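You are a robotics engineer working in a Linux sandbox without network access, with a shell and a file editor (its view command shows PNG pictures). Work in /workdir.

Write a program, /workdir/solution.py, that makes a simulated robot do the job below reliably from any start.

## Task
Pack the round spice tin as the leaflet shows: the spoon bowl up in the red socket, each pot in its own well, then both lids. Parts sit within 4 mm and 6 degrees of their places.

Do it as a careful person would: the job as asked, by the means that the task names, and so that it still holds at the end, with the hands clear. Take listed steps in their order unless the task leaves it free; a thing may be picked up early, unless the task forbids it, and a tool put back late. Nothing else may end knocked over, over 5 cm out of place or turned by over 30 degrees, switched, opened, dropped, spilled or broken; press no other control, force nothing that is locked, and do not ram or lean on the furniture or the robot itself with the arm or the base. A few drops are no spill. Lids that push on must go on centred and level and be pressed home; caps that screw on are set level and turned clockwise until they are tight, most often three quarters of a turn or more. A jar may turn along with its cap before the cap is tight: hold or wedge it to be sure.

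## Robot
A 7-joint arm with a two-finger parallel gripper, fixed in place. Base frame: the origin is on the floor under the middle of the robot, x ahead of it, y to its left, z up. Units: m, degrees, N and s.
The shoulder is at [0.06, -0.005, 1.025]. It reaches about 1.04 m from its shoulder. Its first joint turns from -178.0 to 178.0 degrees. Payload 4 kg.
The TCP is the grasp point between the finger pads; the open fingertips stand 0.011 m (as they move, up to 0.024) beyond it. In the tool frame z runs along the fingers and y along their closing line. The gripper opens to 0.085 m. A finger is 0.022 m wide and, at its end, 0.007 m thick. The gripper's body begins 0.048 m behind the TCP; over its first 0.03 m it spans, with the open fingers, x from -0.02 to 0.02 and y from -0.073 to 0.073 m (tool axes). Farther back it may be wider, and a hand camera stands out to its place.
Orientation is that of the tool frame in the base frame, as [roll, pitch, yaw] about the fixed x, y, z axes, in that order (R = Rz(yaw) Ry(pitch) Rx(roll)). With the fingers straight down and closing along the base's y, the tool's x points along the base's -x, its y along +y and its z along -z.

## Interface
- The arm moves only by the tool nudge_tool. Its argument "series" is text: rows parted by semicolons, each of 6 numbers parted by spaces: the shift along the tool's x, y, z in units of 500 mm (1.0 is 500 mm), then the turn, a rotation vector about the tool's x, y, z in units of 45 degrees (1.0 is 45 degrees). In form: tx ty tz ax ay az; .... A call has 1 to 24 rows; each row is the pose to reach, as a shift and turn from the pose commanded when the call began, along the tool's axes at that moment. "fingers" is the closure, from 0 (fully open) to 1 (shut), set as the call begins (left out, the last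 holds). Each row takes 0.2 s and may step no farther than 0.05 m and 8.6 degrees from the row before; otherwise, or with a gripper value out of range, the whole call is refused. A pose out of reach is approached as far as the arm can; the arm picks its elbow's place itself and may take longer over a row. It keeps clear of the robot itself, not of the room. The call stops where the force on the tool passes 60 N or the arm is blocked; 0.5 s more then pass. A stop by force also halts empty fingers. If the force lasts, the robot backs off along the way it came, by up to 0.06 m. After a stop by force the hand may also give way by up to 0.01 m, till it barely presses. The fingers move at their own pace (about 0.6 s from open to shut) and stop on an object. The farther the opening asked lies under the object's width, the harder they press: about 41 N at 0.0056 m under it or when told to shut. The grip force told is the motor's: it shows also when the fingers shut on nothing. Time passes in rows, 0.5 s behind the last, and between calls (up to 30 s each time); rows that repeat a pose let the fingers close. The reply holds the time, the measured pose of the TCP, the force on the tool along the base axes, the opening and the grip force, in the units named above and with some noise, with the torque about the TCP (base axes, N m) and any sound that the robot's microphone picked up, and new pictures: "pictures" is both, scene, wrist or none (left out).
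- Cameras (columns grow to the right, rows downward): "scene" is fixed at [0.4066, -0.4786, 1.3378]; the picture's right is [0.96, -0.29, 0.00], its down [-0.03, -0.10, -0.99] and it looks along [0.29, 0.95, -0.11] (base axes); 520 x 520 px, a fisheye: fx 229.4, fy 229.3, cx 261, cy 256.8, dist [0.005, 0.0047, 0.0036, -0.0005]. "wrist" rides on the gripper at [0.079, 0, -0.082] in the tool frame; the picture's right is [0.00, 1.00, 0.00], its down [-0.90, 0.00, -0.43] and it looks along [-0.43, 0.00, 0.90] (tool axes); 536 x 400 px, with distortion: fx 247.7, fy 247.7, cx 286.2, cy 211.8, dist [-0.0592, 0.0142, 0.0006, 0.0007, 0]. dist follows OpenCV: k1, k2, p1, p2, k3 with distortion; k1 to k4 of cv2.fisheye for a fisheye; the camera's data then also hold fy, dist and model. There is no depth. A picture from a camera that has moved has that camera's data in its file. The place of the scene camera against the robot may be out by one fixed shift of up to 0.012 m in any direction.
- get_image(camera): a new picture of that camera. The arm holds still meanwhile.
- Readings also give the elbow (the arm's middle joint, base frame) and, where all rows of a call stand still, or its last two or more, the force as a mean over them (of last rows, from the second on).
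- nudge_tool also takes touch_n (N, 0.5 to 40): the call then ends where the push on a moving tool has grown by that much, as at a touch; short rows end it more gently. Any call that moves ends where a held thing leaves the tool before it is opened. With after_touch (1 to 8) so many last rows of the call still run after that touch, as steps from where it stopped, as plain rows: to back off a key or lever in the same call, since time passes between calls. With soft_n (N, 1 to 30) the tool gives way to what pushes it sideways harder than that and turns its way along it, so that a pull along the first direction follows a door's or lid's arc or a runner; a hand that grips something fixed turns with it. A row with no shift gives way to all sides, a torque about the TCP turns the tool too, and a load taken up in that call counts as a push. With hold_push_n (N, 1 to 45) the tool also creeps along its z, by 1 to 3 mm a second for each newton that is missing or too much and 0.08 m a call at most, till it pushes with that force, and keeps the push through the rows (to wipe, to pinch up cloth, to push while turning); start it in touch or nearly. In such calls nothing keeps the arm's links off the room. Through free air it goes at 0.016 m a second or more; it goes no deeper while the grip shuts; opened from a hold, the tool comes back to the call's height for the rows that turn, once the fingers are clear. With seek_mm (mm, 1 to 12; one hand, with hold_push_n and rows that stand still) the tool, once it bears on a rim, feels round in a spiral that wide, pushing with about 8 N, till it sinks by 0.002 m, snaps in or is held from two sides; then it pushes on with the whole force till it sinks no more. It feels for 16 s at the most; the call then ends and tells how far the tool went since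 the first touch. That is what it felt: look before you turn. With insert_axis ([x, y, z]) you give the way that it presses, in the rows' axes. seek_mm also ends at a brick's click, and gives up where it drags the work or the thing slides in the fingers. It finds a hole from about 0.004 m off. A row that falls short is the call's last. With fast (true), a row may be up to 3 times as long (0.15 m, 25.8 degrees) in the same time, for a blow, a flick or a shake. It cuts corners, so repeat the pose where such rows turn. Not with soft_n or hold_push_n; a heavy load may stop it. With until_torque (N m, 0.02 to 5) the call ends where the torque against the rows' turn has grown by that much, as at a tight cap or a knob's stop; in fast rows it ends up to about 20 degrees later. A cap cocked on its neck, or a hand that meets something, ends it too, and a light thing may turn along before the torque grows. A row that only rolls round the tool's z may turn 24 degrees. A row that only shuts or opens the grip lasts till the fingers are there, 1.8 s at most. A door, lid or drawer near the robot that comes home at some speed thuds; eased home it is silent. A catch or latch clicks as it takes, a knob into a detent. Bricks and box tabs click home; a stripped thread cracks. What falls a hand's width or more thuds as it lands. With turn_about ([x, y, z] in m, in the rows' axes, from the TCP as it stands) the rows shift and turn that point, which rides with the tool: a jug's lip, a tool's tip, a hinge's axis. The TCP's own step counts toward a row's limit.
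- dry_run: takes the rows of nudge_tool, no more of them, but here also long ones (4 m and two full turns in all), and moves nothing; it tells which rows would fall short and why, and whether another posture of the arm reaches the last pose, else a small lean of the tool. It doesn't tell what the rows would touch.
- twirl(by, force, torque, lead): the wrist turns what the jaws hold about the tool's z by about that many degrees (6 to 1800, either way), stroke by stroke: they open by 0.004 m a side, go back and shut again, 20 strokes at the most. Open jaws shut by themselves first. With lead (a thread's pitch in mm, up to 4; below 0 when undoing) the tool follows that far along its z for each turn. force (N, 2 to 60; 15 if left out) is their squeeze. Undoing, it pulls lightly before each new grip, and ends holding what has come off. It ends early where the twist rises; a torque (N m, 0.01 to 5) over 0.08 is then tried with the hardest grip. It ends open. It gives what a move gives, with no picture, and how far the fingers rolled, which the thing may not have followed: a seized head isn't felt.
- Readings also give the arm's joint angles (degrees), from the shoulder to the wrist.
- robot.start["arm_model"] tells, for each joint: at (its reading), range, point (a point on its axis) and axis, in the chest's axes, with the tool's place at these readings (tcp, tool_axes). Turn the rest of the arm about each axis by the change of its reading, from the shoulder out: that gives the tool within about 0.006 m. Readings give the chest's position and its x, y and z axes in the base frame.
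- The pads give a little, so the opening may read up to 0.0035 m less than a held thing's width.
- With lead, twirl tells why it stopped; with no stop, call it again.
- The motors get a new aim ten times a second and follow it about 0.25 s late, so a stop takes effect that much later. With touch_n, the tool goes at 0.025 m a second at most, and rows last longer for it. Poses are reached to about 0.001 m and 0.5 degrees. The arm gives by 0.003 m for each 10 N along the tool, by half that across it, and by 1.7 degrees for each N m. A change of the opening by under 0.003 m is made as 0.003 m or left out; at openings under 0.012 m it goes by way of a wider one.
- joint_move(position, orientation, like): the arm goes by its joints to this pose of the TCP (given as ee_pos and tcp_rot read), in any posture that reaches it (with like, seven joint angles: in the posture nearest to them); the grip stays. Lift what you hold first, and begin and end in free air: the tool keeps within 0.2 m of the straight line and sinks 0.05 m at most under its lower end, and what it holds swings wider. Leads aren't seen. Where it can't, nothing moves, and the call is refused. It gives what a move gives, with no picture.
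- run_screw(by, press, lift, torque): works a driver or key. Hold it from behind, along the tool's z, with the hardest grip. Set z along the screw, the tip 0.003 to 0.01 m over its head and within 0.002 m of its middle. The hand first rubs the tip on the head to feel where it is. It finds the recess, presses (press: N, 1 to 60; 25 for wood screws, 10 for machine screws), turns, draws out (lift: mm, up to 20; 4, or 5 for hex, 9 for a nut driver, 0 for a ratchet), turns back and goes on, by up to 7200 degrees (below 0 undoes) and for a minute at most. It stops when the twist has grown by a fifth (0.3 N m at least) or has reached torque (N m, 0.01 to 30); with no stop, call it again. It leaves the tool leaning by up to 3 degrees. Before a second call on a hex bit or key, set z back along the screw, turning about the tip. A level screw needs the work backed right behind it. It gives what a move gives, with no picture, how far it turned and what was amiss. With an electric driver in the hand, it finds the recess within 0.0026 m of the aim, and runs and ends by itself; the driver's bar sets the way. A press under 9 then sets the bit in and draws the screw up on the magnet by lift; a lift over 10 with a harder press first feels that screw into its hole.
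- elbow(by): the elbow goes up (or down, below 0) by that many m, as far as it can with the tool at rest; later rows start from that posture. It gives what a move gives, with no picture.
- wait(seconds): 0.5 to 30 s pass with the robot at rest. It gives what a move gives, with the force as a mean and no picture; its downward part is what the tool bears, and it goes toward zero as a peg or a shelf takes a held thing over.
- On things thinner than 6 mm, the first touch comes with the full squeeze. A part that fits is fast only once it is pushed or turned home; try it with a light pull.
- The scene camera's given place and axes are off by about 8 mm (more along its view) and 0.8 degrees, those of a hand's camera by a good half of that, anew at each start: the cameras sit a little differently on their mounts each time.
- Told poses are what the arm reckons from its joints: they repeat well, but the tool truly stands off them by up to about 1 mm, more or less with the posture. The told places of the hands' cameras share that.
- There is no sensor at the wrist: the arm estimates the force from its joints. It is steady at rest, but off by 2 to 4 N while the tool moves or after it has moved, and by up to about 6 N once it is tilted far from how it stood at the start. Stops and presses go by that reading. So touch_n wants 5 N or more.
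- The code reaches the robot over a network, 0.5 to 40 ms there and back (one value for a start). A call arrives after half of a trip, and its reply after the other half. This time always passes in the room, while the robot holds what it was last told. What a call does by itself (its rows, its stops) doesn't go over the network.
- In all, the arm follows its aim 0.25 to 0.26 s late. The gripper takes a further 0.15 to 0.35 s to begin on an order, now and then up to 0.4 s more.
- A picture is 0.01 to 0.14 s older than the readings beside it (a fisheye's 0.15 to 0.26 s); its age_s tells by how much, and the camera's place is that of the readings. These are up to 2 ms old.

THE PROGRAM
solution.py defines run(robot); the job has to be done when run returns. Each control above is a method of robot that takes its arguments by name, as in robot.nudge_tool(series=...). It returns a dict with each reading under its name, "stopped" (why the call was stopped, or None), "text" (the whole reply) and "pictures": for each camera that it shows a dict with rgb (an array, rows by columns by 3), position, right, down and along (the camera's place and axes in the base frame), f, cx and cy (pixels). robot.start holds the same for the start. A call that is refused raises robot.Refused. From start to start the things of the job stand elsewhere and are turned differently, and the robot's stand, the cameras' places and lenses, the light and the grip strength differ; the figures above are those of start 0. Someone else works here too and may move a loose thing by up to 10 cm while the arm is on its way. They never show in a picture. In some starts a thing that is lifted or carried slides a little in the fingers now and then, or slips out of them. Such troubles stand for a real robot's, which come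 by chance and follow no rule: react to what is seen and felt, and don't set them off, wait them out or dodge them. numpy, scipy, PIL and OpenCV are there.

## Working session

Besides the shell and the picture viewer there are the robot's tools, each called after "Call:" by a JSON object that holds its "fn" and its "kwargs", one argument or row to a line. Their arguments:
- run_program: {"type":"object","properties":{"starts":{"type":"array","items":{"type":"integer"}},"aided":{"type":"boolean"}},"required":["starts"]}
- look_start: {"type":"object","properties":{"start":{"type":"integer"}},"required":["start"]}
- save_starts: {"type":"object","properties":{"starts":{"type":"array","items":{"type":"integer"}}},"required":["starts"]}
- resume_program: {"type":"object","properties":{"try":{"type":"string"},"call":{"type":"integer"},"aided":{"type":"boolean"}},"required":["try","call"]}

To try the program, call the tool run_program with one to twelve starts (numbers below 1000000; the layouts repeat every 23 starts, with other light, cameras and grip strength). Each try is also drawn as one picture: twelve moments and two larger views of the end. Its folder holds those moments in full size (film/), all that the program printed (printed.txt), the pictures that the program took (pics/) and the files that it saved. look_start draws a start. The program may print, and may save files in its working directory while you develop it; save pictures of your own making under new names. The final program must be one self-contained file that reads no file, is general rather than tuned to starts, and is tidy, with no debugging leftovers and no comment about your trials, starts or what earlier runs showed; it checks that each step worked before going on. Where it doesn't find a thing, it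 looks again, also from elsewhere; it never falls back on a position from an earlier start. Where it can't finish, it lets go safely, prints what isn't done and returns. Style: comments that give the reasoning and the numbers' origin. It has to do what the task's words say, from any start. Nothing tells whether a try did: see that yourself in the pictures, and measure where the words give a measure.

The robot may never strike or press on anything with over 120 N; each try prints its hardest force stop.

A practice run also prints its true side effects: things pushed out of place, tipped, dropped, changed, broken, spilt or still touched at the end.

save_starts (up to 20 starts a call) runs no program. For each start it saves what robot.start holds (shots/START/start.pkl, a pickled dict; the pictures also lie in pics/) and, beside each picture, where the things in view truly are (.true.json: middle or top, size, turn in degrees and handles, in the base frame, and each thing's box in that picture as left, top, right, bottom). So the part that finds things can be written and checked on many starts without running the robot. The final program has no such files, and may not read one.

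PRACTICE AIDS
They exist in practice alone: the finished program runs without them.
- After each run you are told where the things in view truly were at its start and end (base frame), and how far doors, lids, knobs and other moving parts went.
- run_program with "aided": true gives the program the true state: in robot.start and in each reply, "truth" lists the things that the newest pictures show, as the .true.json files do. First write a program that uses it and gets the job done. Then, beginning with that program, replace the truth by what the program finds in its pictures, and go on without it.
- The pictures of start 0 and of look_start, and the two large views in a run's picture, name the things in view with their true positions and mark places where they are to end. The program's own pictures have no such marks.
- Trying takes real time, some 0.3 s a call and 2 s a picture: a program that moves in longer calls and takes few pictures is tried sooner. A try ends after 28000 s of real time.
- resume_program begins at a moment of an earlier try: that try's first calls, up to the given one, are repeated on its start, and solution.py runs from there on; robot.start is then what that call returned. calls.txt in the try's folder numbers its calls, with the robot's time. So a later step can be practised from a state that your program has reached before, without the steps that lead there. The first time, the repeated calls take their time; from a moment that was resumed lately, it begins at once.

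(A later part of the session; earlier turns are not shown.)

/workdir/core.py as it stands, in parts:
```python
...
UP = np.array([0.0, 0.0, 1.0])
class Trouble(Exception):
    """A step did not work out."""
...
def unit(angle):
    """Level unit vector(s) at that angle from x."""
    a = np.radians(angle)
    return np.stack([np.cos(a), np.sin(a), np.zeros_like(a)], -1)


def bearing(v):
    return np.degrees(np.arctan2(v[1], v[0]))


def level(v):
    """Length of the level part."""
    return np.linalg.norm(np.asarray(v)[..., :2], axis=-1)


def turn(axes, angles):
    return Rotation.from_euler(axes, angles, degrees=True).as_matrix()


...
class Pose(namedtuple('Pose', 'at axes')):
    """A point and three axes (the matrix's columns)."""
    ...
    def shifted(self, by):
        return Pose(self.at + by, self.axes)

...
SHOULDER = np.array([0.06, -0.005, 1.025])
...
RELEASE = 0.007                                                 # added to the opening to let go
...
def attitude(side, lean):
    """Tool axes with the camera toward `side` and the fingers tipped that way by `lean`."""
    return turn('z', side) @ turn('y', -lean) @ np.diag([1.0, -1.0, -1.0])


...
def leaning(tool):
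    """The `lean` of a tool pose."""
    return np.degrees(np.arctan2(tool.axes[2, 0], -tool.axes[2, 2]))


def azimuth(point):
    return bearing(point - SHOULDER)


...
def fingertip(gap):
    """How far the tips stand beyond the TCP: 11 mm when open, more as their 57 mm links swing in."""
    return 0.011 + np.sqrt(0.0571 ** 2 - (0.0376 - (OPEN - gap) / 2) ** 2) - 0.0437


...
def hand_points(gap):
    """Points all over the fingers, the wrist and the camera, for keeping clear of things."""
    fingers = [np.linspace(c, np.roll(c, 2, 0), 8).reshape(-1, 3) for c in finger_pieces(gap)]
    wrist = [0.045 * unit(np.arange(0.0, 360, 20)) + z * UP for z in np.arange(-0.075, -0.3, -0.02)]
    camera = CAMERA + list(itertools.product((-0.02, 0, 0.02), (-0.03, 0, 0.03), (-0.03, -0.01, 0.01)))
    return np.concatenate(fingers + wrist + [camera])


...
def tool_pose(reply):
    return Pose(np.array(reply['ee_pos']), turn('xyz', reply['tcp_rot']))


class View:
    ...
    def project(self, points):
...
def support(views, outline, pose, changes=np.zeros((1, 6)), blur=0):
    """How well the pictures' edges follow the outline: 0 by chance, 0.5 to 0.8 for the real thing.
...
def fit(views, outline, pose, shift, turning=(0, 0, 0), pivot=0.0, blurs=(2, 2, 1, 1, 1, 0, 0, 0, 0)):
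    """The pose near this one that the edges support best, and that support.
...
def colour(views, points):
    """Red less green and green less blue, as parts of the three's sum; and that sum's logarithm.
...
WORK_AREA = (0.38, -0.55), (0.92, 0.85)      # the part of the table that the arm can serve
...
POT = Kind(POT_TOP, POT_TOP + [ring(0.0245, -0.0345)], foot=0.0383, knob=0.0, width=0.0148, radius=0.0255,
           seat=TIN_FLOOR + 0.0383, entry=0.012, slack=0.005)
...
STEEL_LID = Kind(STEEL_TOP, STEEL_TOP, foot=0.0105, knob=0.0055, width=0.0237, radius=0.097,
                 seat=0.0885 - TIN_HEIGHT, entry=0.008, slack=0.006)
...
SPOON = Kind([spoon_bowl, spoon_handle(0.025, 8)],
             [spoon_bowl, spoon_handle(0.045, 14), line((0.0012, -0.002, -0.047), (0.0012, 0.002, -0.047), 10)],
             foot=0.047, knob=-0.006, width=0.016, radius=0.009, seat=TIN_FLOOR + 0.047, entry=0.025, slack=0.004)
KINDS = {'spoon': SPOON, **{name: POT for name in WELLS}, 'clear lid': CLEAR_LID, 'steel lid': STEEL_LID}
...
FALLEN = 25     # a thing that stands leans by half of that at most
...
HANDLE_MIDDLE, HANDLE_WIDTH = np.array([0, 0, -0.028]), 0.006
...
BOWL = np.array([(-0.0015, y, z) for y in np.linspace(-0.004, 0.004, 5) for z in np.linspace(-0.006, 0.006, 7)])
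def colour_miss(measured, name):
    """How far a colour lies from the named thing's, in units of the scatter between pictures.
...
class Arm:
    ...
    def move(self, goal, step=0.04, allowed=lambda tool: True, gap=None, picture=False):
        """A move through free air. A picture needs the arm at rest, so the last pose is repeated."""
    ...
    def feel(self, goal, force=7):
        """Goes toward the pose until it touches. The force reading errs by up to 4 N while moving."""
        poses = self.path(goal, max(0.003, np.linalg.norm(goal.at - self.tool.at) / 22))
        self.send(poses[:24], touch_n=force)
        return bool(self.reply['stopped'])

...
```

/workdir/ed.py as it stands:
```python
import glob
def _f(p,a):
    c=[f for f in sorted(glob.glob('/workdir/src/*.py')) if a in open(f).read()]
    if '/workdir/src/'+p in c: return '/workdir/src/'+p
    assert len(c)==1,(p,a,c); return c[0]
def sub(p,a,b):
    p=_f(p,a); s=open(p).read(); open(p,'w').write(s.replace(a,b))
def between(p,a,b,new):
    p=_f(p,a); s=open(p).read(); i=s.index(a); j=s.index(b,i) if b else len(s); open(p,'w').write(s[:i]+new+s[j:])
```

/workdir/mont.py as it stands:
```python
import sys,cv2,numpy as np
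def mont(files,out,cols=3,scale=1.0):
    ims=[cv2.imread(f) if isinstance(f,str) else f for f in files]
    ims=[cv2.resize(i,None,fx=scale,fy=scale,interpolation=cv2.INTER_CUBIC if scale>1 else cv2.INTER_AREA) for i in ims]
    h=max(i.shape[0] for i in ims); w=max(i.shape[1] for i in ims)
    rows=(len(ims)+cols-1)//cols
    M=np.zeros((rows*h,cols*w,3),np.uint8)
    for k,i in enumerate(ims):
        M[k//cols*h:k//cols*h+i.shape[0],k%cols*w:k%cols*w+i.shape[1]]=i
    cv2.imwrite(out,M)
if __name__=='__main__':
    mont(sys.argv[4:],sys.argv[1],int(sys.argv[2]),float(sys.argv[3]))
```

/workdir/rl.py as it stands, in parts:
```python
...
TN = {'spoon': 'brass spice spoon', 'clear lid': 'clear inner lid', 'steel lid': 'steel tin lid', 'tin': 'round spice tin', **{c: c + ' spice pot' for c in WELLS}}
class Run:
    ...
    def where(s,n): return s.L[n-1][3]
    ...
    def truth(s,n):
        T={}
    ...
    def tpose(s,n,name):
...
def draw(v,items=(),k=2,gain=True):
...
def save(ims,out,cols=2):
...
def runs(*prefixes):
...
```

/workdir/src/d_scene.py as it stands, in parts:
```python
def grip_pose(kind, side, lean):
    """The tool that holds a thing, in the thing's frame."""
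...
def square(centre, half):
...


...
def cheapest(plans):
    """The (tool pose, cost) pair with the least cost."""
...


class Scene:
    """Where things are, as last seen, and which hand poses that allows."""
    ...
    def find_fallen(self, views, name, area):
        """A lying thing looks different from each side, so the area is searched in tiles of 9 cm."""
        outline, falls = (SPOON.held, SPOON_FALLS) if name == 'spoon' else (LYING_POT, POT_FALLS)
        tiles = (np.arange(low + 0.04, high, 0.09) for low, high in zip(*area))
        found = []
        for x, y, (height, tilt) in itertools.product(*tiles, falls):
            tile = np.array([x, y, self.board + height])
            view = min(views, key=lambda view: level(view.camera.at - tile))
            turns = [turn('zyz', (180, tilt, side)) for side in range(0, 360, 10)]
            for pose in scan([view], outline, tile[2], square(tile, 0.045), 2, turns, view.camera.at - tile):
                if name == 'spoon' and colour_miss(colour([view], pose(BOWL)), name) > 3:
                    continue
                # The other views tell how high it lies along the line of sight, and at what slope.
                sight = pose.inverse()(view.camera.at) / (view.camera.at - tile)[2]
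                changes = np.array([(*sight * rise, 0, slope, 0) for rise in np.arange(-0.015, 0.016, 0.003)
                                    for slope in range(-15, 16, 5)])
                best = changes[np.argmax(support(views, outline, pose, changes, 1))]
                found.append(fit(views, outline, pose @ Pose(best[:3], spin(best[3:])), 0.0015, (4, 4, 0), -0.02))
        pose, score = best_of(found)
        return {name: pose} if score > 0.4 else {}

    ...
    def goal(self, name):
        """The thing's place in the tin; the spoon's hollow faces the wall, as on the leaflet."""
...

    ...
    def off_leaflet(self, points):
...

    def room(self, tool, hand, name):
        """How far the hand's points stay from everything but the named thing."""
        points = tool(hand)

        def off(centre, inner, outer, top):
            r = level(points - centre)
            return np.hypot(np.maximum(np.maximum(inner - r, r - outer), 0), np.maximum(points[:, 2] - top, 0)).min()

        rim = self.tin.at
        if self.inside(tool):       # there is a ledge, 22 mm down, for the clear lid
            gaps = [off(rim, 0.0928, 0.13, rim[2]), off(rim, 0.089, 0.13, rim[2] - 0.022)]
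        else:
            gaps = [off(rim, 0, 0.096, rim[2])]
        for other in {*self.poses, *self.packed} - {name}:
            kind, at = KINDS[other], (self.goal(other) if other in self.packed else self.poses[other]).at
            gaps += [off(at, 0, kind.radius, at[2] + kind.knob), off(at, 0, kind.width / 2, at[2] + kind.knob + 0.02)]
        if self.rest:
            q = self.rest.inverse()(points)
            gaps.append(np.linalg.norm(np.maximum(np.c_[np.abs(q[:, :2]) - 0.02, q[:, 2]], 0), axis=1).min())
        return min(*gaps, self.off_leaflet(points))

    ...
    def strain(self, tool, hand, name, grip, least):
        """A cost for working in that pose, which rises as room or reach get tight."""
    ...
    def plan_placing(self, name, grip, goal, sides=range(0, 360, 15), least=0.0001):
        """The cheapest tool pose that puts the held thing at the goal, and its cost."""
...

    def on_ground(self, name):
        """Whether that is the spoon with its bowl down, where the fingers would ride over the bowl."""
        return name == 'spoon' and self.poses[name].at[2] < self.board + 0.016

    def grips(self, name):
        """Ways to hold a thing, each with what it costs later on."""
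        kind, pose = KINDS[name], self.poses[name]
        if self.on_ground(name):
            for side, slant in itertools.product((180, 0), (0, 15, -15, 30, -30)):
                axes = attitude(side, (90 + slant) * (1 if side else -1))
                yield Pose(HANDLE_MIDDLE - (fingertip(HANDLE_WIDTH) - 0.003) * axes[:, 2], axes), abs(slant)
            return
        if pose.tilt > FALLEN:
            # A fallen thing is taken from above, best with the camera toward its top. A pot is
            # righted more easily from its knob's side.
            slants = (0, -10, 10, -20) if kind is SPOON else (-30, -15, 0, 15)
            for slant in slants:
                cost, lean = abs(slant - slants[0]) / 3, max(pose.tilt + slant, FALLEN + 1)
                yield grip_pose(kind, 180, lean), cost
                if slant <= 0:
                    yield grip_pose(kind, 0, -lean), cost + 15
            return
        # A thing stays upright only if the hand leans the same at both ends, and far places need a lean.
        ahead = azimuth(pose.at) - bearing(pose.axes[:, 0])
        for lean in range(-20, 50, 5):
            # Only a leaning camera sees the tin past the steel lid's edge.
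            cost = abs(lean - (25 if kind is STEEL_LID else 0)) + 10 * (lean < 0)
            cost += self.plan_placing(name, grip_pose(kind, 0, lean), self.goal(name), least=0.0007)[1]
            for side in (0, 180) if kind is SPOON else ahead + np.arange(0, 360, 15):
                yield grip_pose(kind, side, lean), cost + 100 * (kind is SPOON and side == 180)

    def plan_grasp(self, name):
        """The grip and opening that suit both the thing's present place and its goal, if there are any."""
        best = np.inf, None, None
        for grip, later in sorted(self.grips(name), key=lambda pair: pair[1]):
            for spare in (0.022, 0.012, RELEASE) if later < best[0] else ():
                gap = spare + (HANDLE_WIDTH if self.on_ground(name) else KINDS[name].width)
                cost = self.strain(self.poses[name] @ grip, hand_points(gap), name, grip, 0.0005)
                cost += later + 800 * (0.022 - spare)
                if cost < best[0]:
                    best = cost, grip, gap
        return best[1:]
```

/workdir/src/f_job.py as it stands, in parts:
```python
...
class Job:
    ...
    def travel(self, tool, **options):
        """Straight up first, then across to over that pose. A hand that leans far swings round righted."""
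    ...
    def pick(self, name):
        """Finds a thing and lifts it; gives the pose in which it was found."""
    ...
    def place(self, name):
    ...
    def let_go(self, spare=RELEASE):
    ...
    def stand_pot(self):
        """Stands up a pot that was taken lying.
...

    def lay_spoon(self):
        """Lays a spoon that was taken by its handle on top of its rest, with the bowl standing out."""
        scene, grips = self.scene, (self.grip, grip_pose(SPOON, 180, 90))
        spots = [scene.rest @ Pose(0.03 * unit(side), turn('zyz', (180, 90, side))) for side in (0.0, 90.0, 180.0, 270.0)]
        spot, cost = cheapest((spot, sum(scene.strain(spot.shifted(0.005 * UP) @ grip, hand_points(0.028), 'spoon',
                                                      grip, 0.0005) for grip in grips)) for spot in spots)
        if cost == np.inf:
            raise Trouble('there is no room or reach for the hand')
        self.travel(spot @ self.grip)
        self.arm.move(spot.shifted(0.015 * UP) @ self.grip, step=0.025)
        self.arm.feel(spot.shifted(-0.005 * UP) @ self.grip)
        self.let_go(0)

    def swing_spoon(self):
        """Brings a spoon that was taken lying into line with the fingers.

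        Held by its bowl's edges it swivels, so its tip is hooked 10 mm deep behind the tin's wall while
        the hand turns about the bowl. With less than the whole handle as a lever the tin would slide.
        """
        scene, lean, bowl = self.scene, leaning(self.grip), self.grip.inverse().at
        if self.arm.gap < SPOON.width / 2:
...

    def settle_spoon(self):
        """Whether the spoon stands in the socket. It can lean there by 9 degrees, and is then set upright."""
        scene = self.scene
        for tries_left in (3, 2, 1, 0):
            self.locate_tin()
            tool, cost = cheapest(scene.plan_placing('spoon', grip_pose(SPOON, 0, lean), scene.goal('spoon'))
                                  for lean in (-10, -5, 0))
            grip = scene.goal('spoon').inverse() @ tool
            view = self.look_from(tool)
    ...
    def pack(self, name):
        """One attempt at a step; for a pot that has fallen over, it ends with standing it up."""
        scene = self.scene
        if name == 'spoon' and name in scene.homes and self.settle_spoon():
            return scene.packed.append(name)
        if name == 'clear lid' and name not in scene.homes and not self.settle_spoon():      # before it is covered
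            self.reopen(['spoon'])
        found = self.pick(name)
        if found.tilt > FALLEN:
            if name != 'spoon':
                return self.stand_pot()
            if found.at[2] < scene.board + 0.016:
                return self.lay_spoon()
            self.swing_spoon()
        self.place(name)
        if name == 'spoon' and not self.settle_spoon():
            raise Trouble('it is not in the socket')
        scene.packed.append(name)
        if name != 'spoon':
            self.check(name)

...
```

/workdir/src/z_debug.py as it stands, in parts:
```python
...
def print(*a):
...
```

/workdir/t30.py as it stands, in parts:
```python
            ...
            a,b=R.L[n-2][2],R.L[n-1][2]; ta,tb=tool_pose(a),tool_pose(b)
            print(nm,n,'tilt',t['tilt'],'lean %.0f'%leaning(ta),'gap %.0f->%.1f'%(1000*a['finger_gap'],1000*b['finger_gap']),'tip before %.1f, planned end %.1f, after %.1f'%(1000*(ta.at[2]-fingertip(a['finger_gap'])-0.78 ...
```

```bash
cd /workdir && cat > /tmp/e.py <<'E'
from ed import *
between('d_scene.py','''    def on_ground(self, name):''','''    def plan_grasp''','''    def grips(self, name):
        """Ways to hold a thing, each with the width that it has there and what that costs later on."""
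        kind, pose = KINDS[name], self.poses[name]
        if pose.tilt > FALLEN:
            # A fallen thing is taken from above: a pot by its knob, best from the knob's side, and the
            # spoon by its handle.
            for slant, way in itertools.product((-30, -15, 0, 15, 30), (1, -1)):
                side, lean = 90 + 90 * way, way * max(pose.tilt + slant, FALLEN + 1)
                if kind is SPOON:
                    axes = attitude(side, lean)
                    at = HANDLE_MIDDLE - (fingertip(HANDLE_WIDTH) - 0.004) * axes[:, 2]
                    yield Pose(at, axes), HANDLE_WIDTH, 500 + abs(slant)
                elif slant <= 15 * way:
                    yield grip_pose(kind, side, lean), kind.width, slant / 3 - 7 * way
            if kind is POT or pose.at[2] < self.board + 0.016:      # the fingers would ride over a bowl on the ground
                return
        # A thing stays upright only if the hand leans the same at both ends, and far places need a lean.
        ahead = azimuth(pose.at) - bearing(pose.axes[:, 0])
        for lean in range(-20, 50, 5):
            # Only a leaning camera sees the tin past the steel lid's edge.
            cost = abs(lean - (25 if kind is STEEL_LID else 0)) + 10 * (lean < 0)
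            cost += self.plan_placing(name, grip_pose(kind, 0, lean), self.goal(name), least=0.0007)[1]
            for side in (0, 180) if kind is SPOON else ahead + np.arange(0, 360, 15):
                yield grip_pose(kind, side, lean), kind.width, cost + 100 * (kind is SPOON and side == 180)

''')
between('d_scene.py','''        for grip, later in sorted''','''                cost = self.strain(self.poses[name] @ grip''','''        for grip, width, later in sorted(self.grips(name), key=lambda way: way[2]):
            for spare in (0.022, 0.012, RELEASE) if later < best[0] else ():
                gap = width + spare
''')
sub('d_scene.py','''        return min(*gaps, self.off_leaflet(points))''','''        ground = points[hand[:, 2] < -0.03, 2].min(initial=np.inf) - self.board      # the fingertips may touch it
        return min(*gaps, ground, self.off_leaflet(points))''')
sub('d_scene.py','''            view = min(views, key=lambda view: level(view.camera.at - tile))
''','''            if level(tile - SHOULDER) > 0.85:       # out of reach
                continue
            view = min(views, key=lambda view: level(view.camera.at - tile))
''')
between('f_job.py','''    def lay_spoon(self):''','''    def settle_spoon''','''    def lay_spoon(self):
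        """Lays a spoon that was taken by its handle on top of its rest, with the bowl standing out.

        Up there a hand that leans by 70 degrees can take it by the bowl, as the socket needs.
        """
        scene, hand, grips = self.scene, hand_points(0.028), (self.grip, grip_pose(SPOON, 0, -20))
        spots = [Pose(scene.rest.at + 0.034 * unit(side) + 0.002 * UP, turn('zyz', (180, 90, side)))
                 for side in np.arange(0.0, 360, 10)]
        spot, cost = cheapest((spot, scene.strain(spot @ grips[1], hand, 'spoon', grips[1], 0.001)
                               + scene.strain((spot @ grips[0]).shifted(0.008 * UP), hand, 'spoon', grips[0], 0.001))
                              for spot in spots)
        if cost == np.inf:
            raise Trouble('there is no room or reach for the hand')
        tool = spot @ self.grip
        self.travel(tool)
        self.arm.move(tool.shifted(0.015 * UP), step=0.025)
        self.arm.feel(tool.shifted(-0.005 * UP))
        self.let_go(0)

''')
between('f_job.py','''        found = self.pick(name)''','''        self.place(name)''','''        if self.pick(name).tilt > FALLEN:
            if name != 'spoon':
                return self.stand_pot()
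            if abs(leaning(self.grip)) > FALLEN:
                return self.lay_spoon()
''')
sub('f_job.py',"for a pot that has fallen over, it ends with standing it up.","for a thing that has fallen over, it may end with putting it to rights.")
E
PYTHONPATH=. python /tmp/e.py && ./mk.sh x_spoon.py; cat > t32.py <<'E'
from rl import *
R=Run('023_start13'); V=[R.view(n) for n in (142,143,145)]
c=np.array(R.truth(145)[TN['spoon']]['centre']); ims=[]
for v in V:
    u=v.project(c).astype(int)*3; ims.append(draw(v,[],3)[max(u[1]-200,0):u[1]+200,max(u[0]-200,0):u[0]+200])
save(ims,'v/a.png',3)
sc=Scene(); sc.tin=R.tpose(145,'tin'); sc.homes['spoon']=1
for side in range(0,360,10):
  p=Pose(c+0.018*unit(float(side)),turn('zyz',(180,90,side)))
  p,s=fit(V,SPOON.held,p,0.0015,(4,4,0),-0.02)
  if s>0.3: print(side,s,[ (round(float(support([v],SPOON.held,p)[0]),2),colour([v],p(BOWL)),round(colour_miss(colour([v],p(BOWL)),'spoon'),1)) for v in V])
E
python t32.py
```

```text
1345 core.py
260 0.536412407535761 [(0.7, array([ 0.1 ,  0.27, -0.14]), 0.2), (0.62, array([ 0.09,  0.26, -0.03]), 0.4), (0.29, array([ 0.09,  0.28, -0.05]), 0.6)]
270 0.5446745497799732 [(0.71, array([ 0.09,  0.29, -0.14]), 0.9), (0.62, array([ 0.09,  0.26, -0.03]), 0.3), (0.3, array([ 0.1 ,  0.27, -0.06]), 0.2)]
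280 0.5449758433004992 [(0.72, array([ 0.09,  0.27, -0.13]), 0.5), (0.62, array([ 0.1 ,  0.26, -0.04]), 0.2), (0.3, array([ 0.1 ,  0.27, -0.06]), 0.2)]
290 0.5437834500544162 [(0.71, array([ 0.09,  0.27, -0.14]), 0.5), (0.61, array([ 0.1 ,  0.27, -0.04]), 0.2), (0.31, array([ 0.09,  0.27, -0.04]), 0.4)]
300 0.30404980721080593 [(0.34, array([ 0.09,  0.28, -0.13]), 0.7), (0.32, array([ 0.09,  0.28, -0.01]), 0.7), (0.25, array([ 0.09,  0.29, -0.04]), 0.6)]
```

View /workdir/v/a.png

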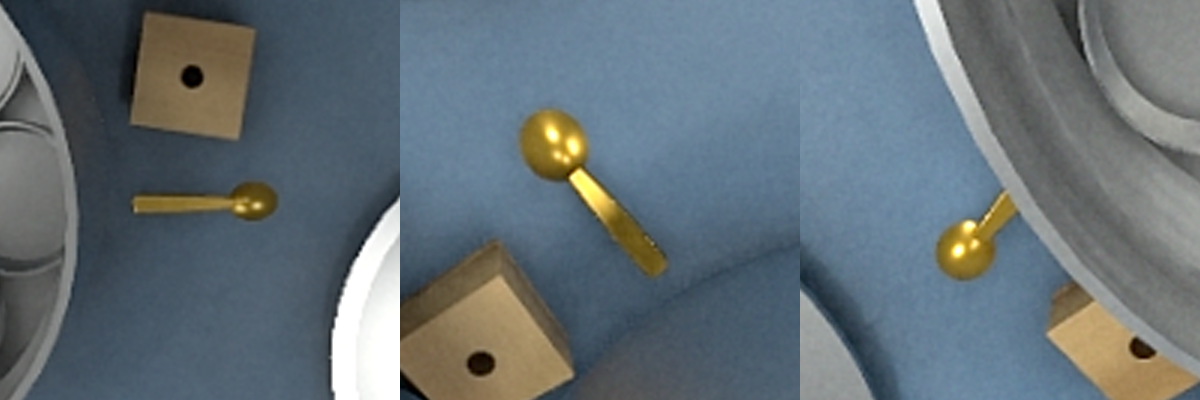

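```bash
cd /workdir && cat > /tmp/e.py <<'E'
from ed import *
between('d_scene.py','''        for x, y, (height, tilt) in itertools.product(*tiles, falls):''','''            turns = [turn('zyz', (180, tilt''','''        for view, x, y, (height, tilt) in itertools.product(views, *tiles, falls):
            tile = np.array([x, y, self.board + height])
            if level(tile - SHOULDER) > 0.85 or level(tile - view.camera.at) > 0.8 * (view.camera.at - tile)[2]:
                continue        # out of reach, or seen at too flat an angle
''')
E
PYTHONPATH=. python /tmp/e.py && ./mk.sh x_spoon.py; cat > t32.py <<'E'
from rl import *
import time
R=Run('023_start13'); V=[R.view(n) for n in (142,143,145)]
c=np.array(R.truth(145)[TN['spoon']]['centre'])
sc=Scene(); sc.tin=R.tpose(145,'tin'); sc.homes['spoon']=1
t=time.time(); r=sc.find_fallen(V,'spoon',square(np.array([0.618,0.07]),0.13)); print(r['spoon']((0,0,-0.018)),c,time.time()-t)
t=time.time(); r=sc.find_fallen([R.view(n) for n in (146,147,148)],'spoon',WORK_AREA); print(r and r['spoon']((0,0,-0.018)),c,time.time()-t)
E
python t32.py
```

```text
1344 core.py
[0.57 0.06 0.79] [0.57 0.06 0.79] 11.84511661529541
[ 0.83 -0.39  0.81] [0.57 0.06 0.79] 81.97453427314758
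```

Call:
{"fn": "run_program", "kwargs": {
  "starts": [9,13,4],
  "aided": true
}}

```text
start 9: the program ran to its end; ended at 533 s after 133 calls; force stops 0; side effects: none; picture: runs/024_start9/film.png
truly, at the start (base frame, m): round spice tin middle [0.568, 0.174, 0.832], turned -90.0 degrees; white spice pot middle [0.642, 0.329, 0.816], turned -90.0 degrees; yellow spice pot middle [0.518, 0.022, 0.816], turned -90.0 degrees; red spice pot middle [0.474, 0.432, 0.816], turned -170.0 degrees; green spice pot middle [0.471, 0.324, 0.816], turned -81.0 degrees; brown spice pot middle [0.638, 0.406, 0.816], turned -90.0 degrees; black spice pot middle [0.724, 0.069, 0.807], turned -159.0 degrees; orange spice pot middle [0.568, 0.401, 0.816], turned -90.0 degrees; clear inner lid middle [0.568, 0.554, 0.798], turned -90.0 degrees; steel tin lid middle [0.552, -0.219, 0.807], turned -92.0 degrees; long blue board middle [0.568, 0.194, 0.784], turned -90.0 degrees; spoon rest middle [0.618, 0.022, 0.8], turned -90.0 degrees
truly, at the end (base frame, m): round spice tin middle [0.568, 0.174, 0.832], turned -90.0 degrees; white spice pot middle [0.642, 0.329, 0.816], turned -90.0 degrees; yellow spice pot middle [0.518, 0.022, 0.816], turned -90.0 degrees; red spice pot middle [0.474, 0.432, 0.816], turned -170.0 degrees; green spice pot middle [0.471, 0.324, 0.816], turned -81.0 degrees; brown spice pot middle [0.638, 0.406, 0.816], turned -90.0 degrees; black spice pot middle [0.724, 0.069, 0.807], turned -159.0 degrees; orange spice pot middle [0.568, 0.401, 0.816], turned -90.0 degrees; brass spice spoon middle [0.582, -0.002, 0.791], turned -129.0 degrees; clear inner lid middle [0.568, 0.554, 0.798], turned -90.0 degrees; steel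 tin lid middle [0.552, -0.219, 0.807], turned -92.0 degrees; spoon rest middle [0.62, 0.019, 0.8], turned -88.0 degrees; long blue board middle [0.568, 0.194, 0.784], turned -90.0 degrees; teaspoon middle [0.795, -0.01, 0.787], turned -8.0 degrees; sponge middle [0.78, -0.16, 0.796]; foil sachet middle [0.809, 0.11, 0.784], turned -99.0 degrees
[29] RES 0  attempts 1 x 0.9 y 1.1 tilt 0 yaw -0 tin [0.568, 0.174]
[39] fell [0.584, 0.026, 0.806] 120
[55] spoon there was no room or reach for the hand
[72] spoon there was no room or reach for the hand
[88] spoon there was no room or reach for the hand
[104] spoon there was no room or reach for the hand
[120] spoon the fingers met something on the way down
[132] spoon the fingers met something on the way down
[133] RES 1  attempts 0 x -92.5 y 176.7 tilt 90 yaw -39 tin [0.568, 0.174]

start 13: the program ran to its end; ended at 385 s after 109 calls; force stops 0; side effects: none; picture: runs/024_start13/film.png
truly, at the start (base frame, m): round spice tin middle [0.568, 0.224, 0.832], turned -90.0 degrees; white spice pot middle [0.642, 0.379, 0.816], turned -90.0 degrees; yellow spice pot middle [0.673, 0.087, 0.816], turned 7.0 degrees; red spice pot middle [0.471, 0.454, 0.816], turned 60.0 degrees; green spice pot middle [0.47, 0.365, 0.816], turned -176.0 degrees; brown spice pot middle [0.638, 0.456, 0.816], turned -90.0 degrees; black spice pot middle [0.568, 0.374, 0.816], turned -90.0 degrees; orange spice pot middle [0.568, 0.451, 0.816], turned -90.0 degrees; brass spice spoon middle [0.618, 0.071, 0.822], turned -90.0 degrees; clear inner lid middle [0.568, 0.604, 0.798], turned -90.0 degrees; steel tin lid middle [0.529, -0.095, 0.807], turned 129.0 degrees
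truly, at the end (base frame, m): round spice tin middle [0.568, 0.224, 0.832], turned -90.0 degrees; white spice pot middle [0.642, 0.379, 0.816], turned -90.0 degrees; yellow spice pot middle [0.673, 0.087, 0.816], turned 7.0 degrees; red spice pot middle [0.471, 0.454, 0.816], turned 60.0 degrees; green spice pot middle [0.47, 0.365, 0.816], turned -176.0 degrees; brown spice pot middle [0.638, 0.456, 0.816], turned -90.0 degrees; black spice pot middle [0.568, 0.374, 0.816], turned -90.0 degrees; orange spice pot middle [0.568, 0.451, 0.816], turned -90.0 degrees; brass spice spoon middle [0.635, 0.036, 0.791], turned 133.0 degrees; clear inner lid middle [0.568, 0.604, 0.798], turned -90.0 degrees; steel tin lid middle [0.529, -0.095, 0.807], turned 129.0 degrees; spoon rest middle [0.619, 0.072, 0.8], turned -90.0 degrees; teaspoon middle [0.795, 0.04, 0.787], turned -8.0 degrees; sponge middle [0.78, -0.11, 0.796]; foil sachet middle [0.809, 0.16, 0.784], turned -99.0 degrees; long blue board middle [0.568, 0.244, 0.784], turned -90.0 degrees
[29] RES 0  attempts 1 x 1.0 y -1.3 tilt 0 yaw 0 tin [0.568, 0.224]
[39] fell [0.635, 0.036, 0.791] 88
[53] spoon the fingers met something on the way down
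[64] spoon the fingers met something on the way down
[75] spoon the fingers met something on the way down
[86] spoon the fingers met something on the way down
[97] spoon the fingers met something on the way down
[108] spoon the fingers met something on the way down
[109] RES 1  attempts 0 x -145.1 y 186.5 tilt 88 yaw -137 tin [0.568, 0.224]

start 4: the program ran to its end; ended at 834 s after 233 calls; force stops 0; side effects: none; picture: runs/024_start4/film.png
truly, at the start (base frame, m): round spice tin middle [0.668, 0.024, 0.832], turned -90.0 degrees; white spice pot middle [0.742, 0.179, 0.816], turned -90.0 degrees; yellow spice pot middle [0.568, -0.119, 0.816], turned 16.0 degrees; red spice pot middle [0.598, 0.256, 0.816], turned -90.0 degrees; green spice pot middle [0.594, 0.179, 0.816], turned -90.0 degrees; brown spice pot middle [0.738, 0.256, 0.816], turned -90.0 degrees; black spice pot middle [0.668, 0.174, 0.816], turned -90.0 degrees; orange spice pot middle [0.668, 0.251, 0.816], turned -90.0 degrees; brass spice spoon middle [0.718, -0.129, 0.822], turned -90.0 degrees; clear inner lid middle [0.668, 0.404, 0.798], turned -90.0 degrees; steel tin lid middle [0.644, -0.339, 0.807], turned -71.0 degrees; spoon rest middle [0.718, -0.128, 0.8], turned -90.0 degrees; long blue board middle [0.668, 0.044, 0.784], turned -90.0 degrees
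truly, at the end (base frame, m): round spice tin middle [0.668, 0.024, 0.832], turned -90.0 degrees; yellow spice pot middle [0.568, -0.119, 0.816], turned 16.0 degrees; red spice pot middle [0.598, 0.256, 0.816], turned -90.0 degrees; green spice pot middle [0.594, 0.179, 0.816], turned -90.0 degrees; brown spice pot middle [0.738, 0.256, 0.816], turned -90.0 degrees; orange spice pot middle [0.668, 0.251, 0.816], turned -90.0 degrees; brass spice spoon middle [0.689, -0.132, 0.804], turned -84.0 degrees; clear inner lid middle [0.668, 0.404, 0.798], turned -90.0 degrees; steel tin lid middle [0.644, -0.339, 0.807], turned -71.0 degrees; spoon rest middle [0.732, -0.115, 0.8], turned -99.0 degrees; long blue board middle [0.668, 0.044, 0.784], turned -90.0 degrees; teaspoon middle [0.895, -0.16, 0.787], turned -8.0 degrees; foil sachet middle [0.909, -0.041, 0.784], turned -99.0 degrees; sponge middle [0.88, -0.31, 0.796]; sugar bowl lid middle [1.055, -0.105, 0.856], turned -70.0 degrees; sugar bowl middle [1.055, -0.105, 0.812], turned -70.0 degrees
truly, parts that move: dial turns from 0 (shut) to 355 (open) degrees: 0 at the start, 0 to 0 on the way, 0 at the end
[29] RES 0  attempts 1 x -0.6 y 1.0 tilt 3 yaw -4 tin [0.668, 0.024]
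[39] fell [0.686, -0.138, 0.806] 120
[54] spoon the fingers closed to 0.0 mm, not on its 16 mm
[67] spoon there was no room or reach for the hand
[83] spoon there was no room or reach for the hand
[129] RES 1  attempts 5 x 0.1 y -0.1 tilt 0 yaw -0 tin [0.668, 0.024]
[139] fell [0.681, -0.134, 0.803] 113
[155] spoon there is no room or reach for the hand
[170] spoon there is no room or reach for the hand
[185] spoon there is no room or reach for the hand
[200] spoon there is no room or reach for the hand
[215] spoon there is no room or reach for the hand
[230] spoon there is no room or reach for the hand
[233] RES 2  attempts 0 x -99.8 y 156.2 tilt 115 yaw 6 tin [0.668, 0.024]
```

```bash
cd /workdir && cat > t33.py <<'E'
import sys
from rl import *
for nm,R in runs(*sys.argv[1:]):
    for n in range(2,len(R.L)-2):
        if R.where(n).endswith('drag_spoon>feel'):
            a,b=R.truth(n-1)[TN['spoon']],R.truth(n+2)[TN['spoon']]; r0,r1=R.L[n-1][2],R.L[n][2]
            print(nm,n,'tilt',a['tilt'],b['tilt'],'spoon moved',np.round(1000*np.subtract(b['centre'],a['centre']))[:2],'hand',np.round(1000*np.subtract(r1['ee_pos'],r0['ee_pos'])),'lean %.0f'%leaning(tool_pose(r0)),'tip %.1f'%(1000*(r0['ee_pos'][2]-fingertip(0)-0.789)),r0['force'],r1['force'])
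E
python t33.py 022 023 024; sed -n '/^52 /,/^54 /p' runs/024_start13/full.txt | cut -c1-250
```

```text
022_start17 151 tilt 88 88 spoon moved [ -5. -13.] hand [-13. -48.  -0.] lean 0 tip 4.8 [1.2, 0.6, 2.5] [0.2, 1.9, 0.6]
022_start17 168 tilt 88 88 spoon moved [-4. -8.] hand [-24. -44.  -0.] lean 0 tip 4.9 [-0.7, -0.3, 1.9] [1.2, 1.9, 1.3]
022_start17 185 tilt 88 88 spoon moved [-4. -9.] hand [-24. -44.  -0.] lean -0 tip 4.7 [0.1, 1.0, 0.4] [1.8, 1.0, -0.1]
022_start9 52 tilt 119 116 spoon moved [  0. -15.] hand [ -0. -50.   0.] lean 0 tip 13.0 [-1.3, 0.4, 1.6] [0.0, 0.2, 0.5]
022_start9 69 tilt 116 90 spoon moved [ 1. -7.] hand [ -0. -50.  -1.] lean -0 tip 13.6 [-0.9, -0.9, 2.8] [0.2, -1.1, 0.7]
023_start4 78 tilt 90 90 spoon moved [-3. -3.] hand [-35. -36.   0.] lean 0 tip 4.5 [0.6, 0.1, 0.4] [1.2, -0.4, 0.2]
023_start4 139 tilt 90 90 spoon moved [-1. -2.] hand [-48.  13.  -0.] lean 0 tip 3.2 [0.1, -0.3, 2.2] [1.3, -0.1, 0.2]
023_start9 98 tilt 62 66 spoon moved [-6. -2.] hand [-26. -43.  -0.] lean -0 tip 27.2 [-0.1, 0.6, 1.9] [0.0, 0.4, 1.2]
023_start9 114 tilt 66 66 spoon moved [0. 0.] hand [-26. -43.  -0.] lean 15 tip 23.8 [-0.3, 0.3, 1.6] [0.3, 1.0, 1.2]
023_start9 130 tilt 66 66 spoon moved [0. 0.] hand [-25. -43.   0.] lean 15 tip 23.5 [-2.4, 1.0, 1.2] [-0.3, 0.6, 0.4]
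023_start9 146 tilt 66 67 spoon moved [-1.  0.] hand [-25. -43.  -0.] lean 15 tip 23.4 [-0.9, 0.7, 1.7] [0.4, -0.8, 0.0]
024_start4 65 tilt 90 90 spoon moved [-4. -2.] hand [-43. -25.  -0.] lean 0 tip 4.5 [0.5, 0.5, 1.8] [1.0, 0.3, 1.1]
024_start4 81 tilt 90 90 spoon moved [-5. -4.] hand [-43. -25.   0.] lean 0 tip 4.5 [0.1, 0.9, 2.4] [1.4, 0.5, -0.5]
024_start9 53 tilt 120 118 spoon moved [-2. -4.] hand [ -0. -50.   0.] lean 0 tip 11.4 [-2.0, 0.9, 3.2] [-1.4, 1.8, 0.9]
024_start9 70 tilt 118 117 spoon moved [-1. -3.] hand [  1. -50.  -1.] lean 0 tip 11.0 [0.7, 0.3, 1.3] [-1.2, 0.2, 0.2]
024_start9 86 tilt 117 90 spoon moved [  0. -14.] hand [  0. -50.  -0.] lean 0 tip 11.1 [-0.9, 0.6, 2.0] [-0.2, -0.1, 1.1]
024_start9 102 tilt 90 90 spoon moved [ 1. -7.] hand [ -0. -50.   0.] lean -0 tip 4.9 [-0.8, 0.2, 1.6] [0.1, 0.8, 2.0]
52 _until>pick>move t168.8 [0.6404, 0.0409, 0.8508] gap12.8 F[-2.0, -1.3, 2.0]   
53 _until>pick>feel t171.4 [0.6424, 0.0411, 0.8355] gap12.8 F[-0.6, -1.5, -0.4] stopped in row 10: the force on the tool changed by as much as was asked; the commanded pose now lies on the row's line, as far along as the tool got  
PRINT spoon the fingers met something on the way down
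54 _until>recover>lift>move t173.2 [0.641, 0.0409, 0.9213] gap12.8 F[-1.6, -2.8, -0.7]   
```

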